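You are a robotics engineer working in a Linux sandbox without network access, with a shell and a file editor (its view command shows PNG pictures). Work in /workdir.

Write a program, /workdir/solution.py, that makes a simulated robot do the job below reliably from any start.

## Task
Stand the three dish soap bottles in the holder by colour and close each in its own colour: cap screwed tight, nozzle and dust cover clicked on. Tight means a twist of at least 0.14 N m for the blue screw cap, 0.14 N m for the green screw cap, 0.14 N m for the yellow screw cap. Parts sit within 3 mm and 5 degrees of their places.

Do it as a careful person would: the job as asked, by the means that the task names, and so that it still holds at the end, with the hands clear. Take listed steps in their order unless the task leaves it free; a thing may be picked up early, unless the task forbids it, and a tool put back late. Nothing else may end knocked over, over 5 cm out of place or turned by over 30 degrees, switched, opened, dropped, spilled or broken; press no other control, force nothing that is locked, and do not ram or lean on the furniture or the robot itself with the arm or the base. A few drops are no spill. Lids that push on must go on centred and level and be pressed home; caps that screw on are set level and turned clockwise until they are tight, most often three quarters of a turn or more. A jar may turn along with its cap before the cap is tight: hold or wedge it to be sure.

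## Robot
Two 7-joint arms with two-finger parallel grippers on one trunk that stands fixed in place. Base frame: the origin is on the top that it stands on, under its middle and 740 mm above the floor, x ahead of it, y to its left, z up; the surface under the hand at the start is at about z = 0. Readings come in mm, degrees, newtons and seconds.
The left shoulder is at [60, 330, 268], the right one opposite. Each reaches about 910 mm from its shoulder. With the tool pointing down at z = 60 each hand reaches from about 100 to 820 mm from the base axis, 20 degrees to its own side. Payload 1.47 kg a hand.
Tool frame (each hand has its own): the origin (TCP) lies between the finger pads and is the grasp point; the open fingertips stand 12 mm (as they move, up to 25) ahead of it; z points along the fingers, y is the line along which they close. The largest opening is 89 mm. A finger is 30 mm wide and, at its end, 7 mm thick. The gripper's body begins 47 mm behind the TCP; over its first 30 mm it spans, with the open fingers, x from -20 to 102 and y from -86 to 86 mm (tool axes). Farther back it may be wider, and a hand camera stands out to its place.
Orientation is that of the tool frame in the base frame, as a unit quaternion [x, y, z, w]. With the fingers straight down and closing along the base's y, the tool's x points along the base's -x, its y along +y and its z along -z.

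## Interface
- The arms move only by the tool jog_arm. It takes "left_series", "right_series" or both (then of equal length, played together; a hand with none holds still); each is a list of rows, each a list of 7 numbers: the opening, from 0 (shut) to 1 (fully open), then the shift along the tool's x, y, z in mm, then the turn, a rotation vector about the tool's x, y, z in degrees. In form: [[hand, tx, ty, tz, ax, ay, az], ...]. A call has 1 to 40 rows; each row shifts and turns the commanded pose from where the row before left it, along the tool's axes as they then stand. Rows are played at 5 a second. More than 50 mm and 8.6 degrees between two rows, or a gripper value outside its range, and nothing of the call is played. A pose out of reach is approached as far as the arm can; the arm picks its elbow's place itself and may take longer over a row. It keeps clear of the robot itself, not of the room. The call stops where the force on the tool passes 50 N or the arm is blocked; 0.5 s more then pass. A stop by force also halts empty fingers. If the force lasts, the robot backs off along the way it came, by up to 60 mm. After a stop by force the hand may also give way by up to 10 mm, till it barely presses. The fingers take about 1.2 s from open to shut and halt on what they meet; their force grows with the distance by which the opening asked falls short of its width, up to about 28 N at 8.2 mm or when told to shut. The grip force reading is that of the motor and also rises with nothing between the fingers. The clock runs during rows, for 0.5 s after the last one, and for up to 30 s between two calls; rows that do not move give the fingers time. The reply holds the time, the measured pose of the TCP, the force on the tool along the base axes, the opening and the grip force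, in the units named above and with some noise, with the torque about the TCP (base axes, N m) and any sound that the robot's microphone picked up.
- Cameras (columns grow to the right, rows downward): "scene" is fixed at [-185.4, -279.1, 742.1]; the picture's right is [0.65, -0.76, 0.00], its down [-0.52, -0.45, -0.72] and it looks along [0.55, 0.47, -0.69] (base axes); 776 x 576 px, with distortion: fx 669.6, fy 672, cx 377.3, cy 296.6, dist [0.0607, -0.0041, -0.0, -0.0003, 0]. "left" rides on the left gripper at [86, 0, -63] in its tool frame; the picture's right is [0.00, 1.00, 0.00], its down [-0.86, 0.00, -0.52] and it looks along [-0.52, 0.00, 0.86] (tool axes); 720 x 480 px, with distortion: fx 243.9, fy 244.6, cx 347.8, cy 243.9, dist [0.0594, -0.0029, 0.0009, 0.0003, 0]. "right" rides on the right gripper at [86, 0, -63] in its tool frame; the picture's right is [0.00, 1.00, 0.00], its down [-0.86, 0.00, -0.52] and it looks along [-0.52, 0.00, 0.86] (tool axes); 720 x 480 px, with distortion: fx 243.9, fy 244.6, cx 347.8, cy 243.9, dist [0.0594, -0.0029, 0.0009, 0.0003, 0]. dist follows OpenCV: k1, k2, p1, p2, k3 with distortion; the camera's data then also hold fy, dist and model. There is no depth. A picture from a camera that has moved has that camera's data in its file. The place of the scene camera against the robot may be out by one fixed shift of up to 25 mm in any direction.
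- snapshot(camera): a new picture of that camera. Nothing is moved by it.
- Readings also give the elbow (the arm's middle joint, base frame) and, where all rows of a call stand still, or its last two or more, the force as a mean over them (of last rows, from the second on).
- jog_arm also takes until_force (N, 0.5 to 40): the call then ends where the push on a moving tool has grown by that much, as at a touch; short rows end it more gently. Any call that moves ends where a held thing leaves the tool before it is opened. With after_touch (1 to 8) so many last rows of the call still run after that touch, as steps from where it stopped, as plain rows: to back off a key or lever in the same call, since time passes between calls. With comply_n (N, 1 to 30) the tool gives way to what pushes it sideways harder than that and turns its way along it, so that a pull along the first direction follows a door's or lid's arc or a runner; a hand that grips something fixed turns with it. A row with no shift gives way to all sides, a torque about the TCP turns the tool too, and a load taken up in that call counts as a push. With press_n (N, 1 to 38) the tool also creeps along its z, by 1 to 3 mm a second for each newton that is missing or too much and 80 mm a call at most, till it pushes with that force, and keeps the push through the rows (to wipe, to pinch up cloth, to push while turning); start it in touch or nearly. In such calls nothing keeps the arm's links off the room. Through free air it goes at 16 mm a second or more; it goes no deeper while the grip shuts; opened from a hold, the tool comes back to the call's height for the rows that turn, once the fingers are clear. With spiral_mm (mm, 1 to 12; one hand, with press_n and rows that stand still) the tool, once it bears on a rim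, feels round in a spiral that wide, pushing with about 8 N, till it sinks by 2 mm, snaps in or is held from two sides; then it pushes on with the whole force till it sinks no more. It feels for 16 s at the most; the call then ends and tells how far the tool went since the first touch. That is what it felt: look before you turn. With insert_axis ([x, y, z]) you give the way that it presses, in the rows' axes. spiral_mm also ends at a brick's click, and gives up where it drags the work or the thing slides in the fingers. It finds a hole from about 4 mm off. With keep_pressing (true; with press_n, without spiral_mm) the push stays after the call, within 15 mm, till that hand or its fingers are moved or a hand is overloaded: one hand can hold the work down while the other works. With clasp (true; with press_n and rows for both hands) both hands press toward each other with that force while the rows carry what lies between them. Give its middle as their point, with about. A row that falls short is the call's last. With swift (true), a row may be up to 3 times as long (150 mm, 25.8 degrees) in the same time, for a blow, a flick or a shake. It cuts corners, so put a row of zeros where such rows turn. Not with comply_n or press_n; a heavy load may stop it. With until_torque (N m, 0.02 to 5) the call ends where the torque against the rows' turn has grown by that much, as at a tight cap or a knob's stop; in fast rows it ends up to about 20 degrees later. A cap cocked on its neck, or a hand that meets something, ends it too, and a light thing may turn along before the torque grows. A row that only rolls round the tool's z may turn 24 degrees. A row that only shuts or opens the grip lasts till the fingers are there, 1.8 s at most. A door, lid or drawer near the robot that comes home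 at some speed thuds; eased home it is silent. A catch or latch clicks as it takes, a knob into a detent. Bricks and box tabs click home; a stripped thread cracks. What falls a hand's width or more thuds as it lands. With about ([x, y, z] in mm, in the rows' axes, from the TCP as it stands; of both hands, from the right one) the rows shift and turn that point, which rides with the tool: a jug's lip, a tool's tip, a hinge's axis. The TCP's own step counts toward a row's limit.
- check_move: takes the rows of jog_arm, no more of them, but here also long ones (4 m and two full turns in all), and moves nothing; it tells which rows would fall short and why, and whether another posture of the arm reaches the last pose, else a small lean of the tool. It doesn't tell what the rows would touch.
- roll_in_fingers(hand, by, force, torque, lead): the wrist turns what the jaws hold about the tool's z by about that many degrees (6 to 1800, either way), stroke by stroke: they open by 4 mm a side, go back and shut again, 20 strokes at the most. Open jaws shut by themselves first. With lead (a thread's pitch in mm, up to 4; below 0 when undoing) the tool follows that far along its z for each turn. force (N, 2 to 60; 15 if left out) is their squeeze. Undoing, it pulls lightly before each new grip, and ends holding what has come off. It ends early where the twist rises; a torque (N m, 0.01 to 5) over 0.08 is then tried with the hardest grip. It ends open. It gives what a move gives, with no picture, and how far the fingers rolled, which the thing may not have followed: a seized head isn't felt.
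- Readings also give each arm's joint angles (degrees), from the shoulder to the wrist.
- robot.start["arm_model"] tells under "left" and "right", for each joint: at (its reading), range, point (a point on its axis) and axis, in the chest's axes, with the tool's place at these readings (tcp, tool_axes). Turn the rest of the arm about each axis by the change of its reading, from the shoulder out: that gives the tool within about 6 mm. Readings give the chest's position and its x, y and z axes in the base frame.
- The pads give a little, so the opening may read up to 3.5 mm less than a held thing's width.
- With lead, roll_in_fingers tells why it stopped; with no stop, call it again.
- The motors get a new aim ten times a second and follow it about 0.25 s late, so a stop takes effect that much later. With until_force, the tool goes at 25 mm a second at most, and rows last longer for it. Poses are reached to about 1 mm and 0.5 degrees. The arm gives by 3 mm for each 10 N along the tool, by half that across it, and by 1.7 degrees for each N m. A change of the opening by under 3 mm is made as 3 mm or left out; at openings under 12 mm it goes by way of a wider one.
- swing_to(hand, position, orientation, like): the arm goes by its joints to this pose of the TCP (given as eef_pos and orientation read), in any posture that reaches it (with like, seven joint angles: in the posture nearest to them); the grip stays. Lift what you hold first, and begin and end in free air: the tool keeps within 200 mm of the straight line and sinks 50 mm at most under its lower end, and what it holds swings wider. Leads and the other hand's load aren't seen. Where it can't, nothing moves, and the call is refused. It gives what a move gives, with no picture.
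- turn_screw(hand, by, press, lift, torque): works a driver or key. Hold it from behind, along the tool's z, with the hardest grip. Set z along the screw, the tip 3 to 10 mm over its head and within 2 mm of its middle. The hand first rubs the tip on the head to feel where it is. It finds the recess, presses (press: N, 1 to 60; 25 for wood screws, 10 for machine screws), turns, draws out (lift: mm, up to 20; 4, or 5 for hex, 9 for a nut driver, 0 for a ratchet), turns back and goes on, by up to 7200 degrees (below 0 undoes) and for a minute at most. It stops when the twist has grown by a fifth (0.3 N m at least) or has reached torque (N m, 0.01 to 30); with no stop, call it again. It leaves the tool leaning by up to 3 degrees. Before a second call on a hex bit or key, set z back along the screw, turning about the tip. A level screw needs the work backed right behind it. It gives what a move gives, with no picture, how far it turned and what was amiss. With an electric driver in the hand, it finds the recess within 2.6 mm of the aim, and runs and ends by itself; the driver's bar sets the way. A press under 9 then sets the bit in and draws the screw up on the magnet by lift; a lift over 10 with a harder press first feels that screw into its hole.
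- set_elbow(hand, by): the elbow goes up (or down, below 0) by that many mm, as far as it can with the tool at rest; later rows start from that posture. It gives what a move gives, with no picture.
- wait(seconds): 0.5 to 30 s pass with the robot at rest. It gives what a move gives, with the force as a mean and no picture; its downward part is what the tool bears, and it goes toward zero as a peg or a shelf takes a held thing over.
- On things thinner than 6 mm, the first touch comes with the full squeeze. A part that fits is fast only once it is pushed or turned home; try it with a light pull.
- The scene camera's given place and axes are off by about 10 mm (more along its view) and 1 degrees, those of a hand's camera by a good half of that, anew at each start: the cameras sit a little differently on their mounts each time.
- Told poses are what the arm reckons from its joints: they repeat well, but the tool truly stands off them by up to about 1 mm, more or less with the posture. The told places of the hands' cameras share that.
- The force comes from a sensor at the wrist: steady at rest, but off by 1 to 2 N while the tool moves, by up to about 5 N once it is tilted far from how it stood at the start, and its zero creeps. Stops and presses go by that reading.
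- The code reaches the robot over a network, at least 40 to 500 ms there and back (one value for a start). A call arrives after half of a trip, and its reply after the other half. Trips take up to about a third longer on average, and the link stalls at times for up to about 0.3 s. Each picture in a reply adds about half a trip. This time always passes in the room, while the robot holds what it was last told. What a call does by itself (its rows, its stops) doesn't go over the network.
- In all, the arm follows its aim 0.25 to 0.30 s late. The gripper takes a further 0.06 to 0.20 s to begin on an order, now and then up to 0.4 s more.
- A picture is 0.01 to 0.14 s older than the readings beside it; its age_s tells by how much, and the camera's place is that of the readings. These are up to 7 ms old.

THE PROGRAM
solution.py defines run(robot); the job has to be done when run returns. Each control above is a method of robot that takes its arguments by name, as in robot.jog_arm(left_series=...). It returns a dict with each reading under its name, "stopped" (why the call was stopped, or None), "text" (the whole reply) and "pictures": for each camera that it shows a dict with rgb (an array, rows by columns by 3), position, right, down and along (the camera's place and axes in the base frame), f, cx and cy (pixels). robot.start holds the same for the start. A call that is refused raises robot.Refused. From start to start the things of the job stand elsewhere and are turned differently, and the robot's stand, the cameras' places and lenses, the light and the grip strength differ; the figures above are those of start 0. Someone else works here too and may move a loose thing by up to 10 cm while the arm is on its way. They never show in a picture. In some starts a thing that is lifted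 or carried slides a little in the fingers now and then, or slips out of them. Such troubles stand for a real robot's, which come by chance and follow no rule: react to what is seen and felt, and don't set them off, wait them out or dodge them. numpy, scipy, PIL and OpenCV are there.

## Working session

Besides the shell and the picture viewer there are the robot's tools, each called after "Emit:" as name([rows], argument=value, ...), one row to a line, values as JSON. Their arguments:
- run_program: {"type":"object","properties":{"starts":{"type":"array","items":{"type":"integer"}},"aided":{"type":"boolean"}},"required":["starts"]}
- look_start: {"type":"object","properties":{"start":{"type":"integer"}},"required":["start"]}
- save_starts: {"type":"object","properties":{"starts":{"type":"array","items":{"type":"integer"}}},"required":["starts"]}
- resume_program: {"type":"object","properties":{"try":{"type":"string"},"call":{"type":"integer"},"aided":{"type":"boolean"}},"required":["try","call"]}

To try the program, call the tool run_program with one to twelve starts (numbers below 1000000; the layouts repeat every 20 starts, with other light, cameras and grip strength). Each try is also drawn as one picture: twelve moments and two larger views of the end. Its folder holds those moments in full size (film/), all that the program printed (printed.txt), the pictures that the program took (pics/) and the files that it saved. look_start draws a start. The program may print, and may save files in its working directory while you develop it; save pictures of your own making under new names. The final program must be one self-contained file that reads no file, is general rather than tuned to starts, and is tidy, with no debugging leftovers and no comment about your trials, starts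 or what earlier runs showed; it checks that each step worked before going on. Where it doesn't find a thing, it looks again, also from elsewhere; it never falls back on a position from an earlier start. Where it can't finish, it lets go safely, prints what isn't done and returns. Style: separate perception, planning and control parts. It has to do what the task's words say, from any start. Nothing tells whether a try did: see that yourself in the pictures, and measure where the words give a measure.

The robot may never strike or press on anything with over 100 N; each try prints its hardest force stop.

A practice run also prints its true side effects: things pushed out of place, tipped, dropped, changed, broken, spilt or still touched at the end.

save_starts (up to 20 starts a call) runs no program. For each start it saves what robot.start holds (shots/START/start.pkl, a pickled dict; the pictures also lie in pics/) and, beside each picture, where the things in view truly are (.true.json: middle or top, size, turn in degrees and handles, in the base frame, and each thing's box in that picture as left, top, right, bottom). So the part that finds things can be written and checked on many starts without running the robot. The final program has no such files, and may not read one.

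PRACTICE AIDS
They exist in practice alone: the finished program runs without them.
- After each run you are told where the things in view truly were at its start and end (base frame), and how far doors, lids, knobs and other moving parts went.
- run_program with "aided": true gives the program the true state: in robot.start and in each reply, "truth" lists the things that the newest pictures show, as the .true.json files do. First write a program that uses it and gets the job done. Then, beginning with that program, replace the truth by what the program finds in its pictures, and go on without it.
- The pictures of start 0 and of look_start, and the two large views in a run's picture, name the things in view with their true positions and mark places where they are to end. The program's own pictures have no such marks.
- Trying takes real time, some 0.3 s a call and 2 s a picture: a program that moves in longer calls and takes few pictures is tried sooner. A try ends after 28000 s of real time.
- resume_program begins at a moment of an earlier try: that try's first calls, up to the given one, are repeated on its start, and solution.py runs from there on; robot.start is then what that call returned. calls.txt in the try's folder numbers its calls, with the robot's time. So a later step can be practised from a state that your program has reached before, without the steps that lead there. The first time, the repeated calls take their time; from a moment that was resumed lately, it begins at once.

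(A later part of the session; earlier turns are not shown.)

View /workdir/tmp/covers_c.png

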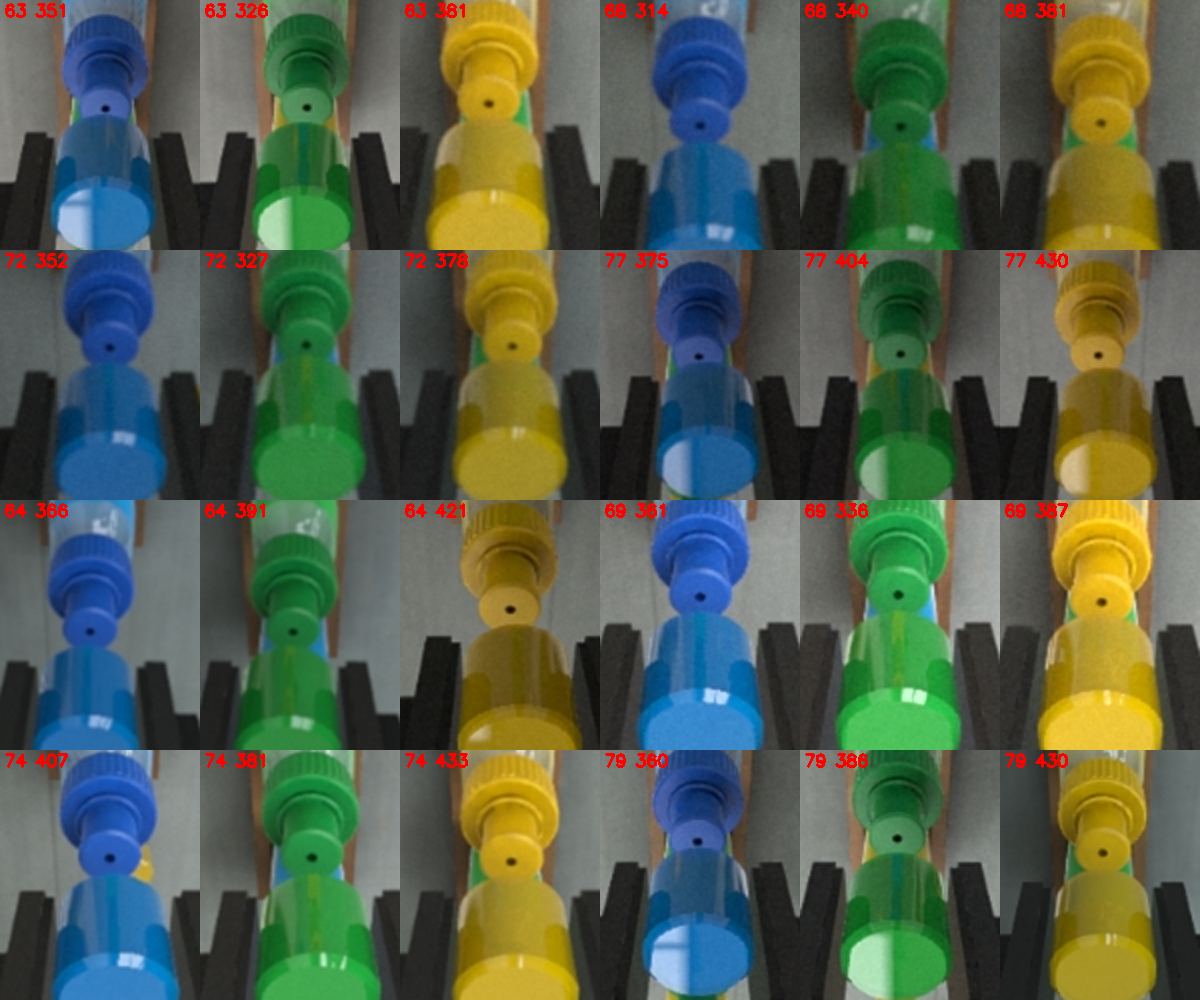

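```bash
cd /workdir && grep -h " roll " runs/04[0-5]_*/log.txt | sed 's/.*\] \[/[/' | sed -E 's/[0-9]+\.[0-9]+/N/g; s/[0-9]{3}/D/g' | sort | uniq -c | cut -c1-420; grep -h " roll " runs/045_*/log.txt | sed 's/.*\] \[/[/' | head -4 | cut -c1-420; cmp solution.py final_v2.py && python3 -m py_compile solution.py && echo "final build in place"
```

```text
     22 ['fingers rolled: N', 'strokes: 5', 'stopped: the twist at the wrist rose to the torque asked for']
     50 ['fingers rolled: N', 'strokes: 6', 'stopped: the twist at the wrist rose to the torque asked for']
['fingers rolled: 545.0', 'strokes: 6', 'stopped: the twist at the wrist rose to the torque asked for']
['fingers rolled: 517.0', 'strokes: 5', 'stopped: the twist at the wrist rose to the torque asked for']
['fingers rolled: 529.0', 'strokes: 6', 'stopped: the twist at the wrist rose to the torque asked for']
['fingers rolled: 504.0', 'strokes: 5', 'stopped: the twist at the wrist rose to the torque asked for']
final build in place
```

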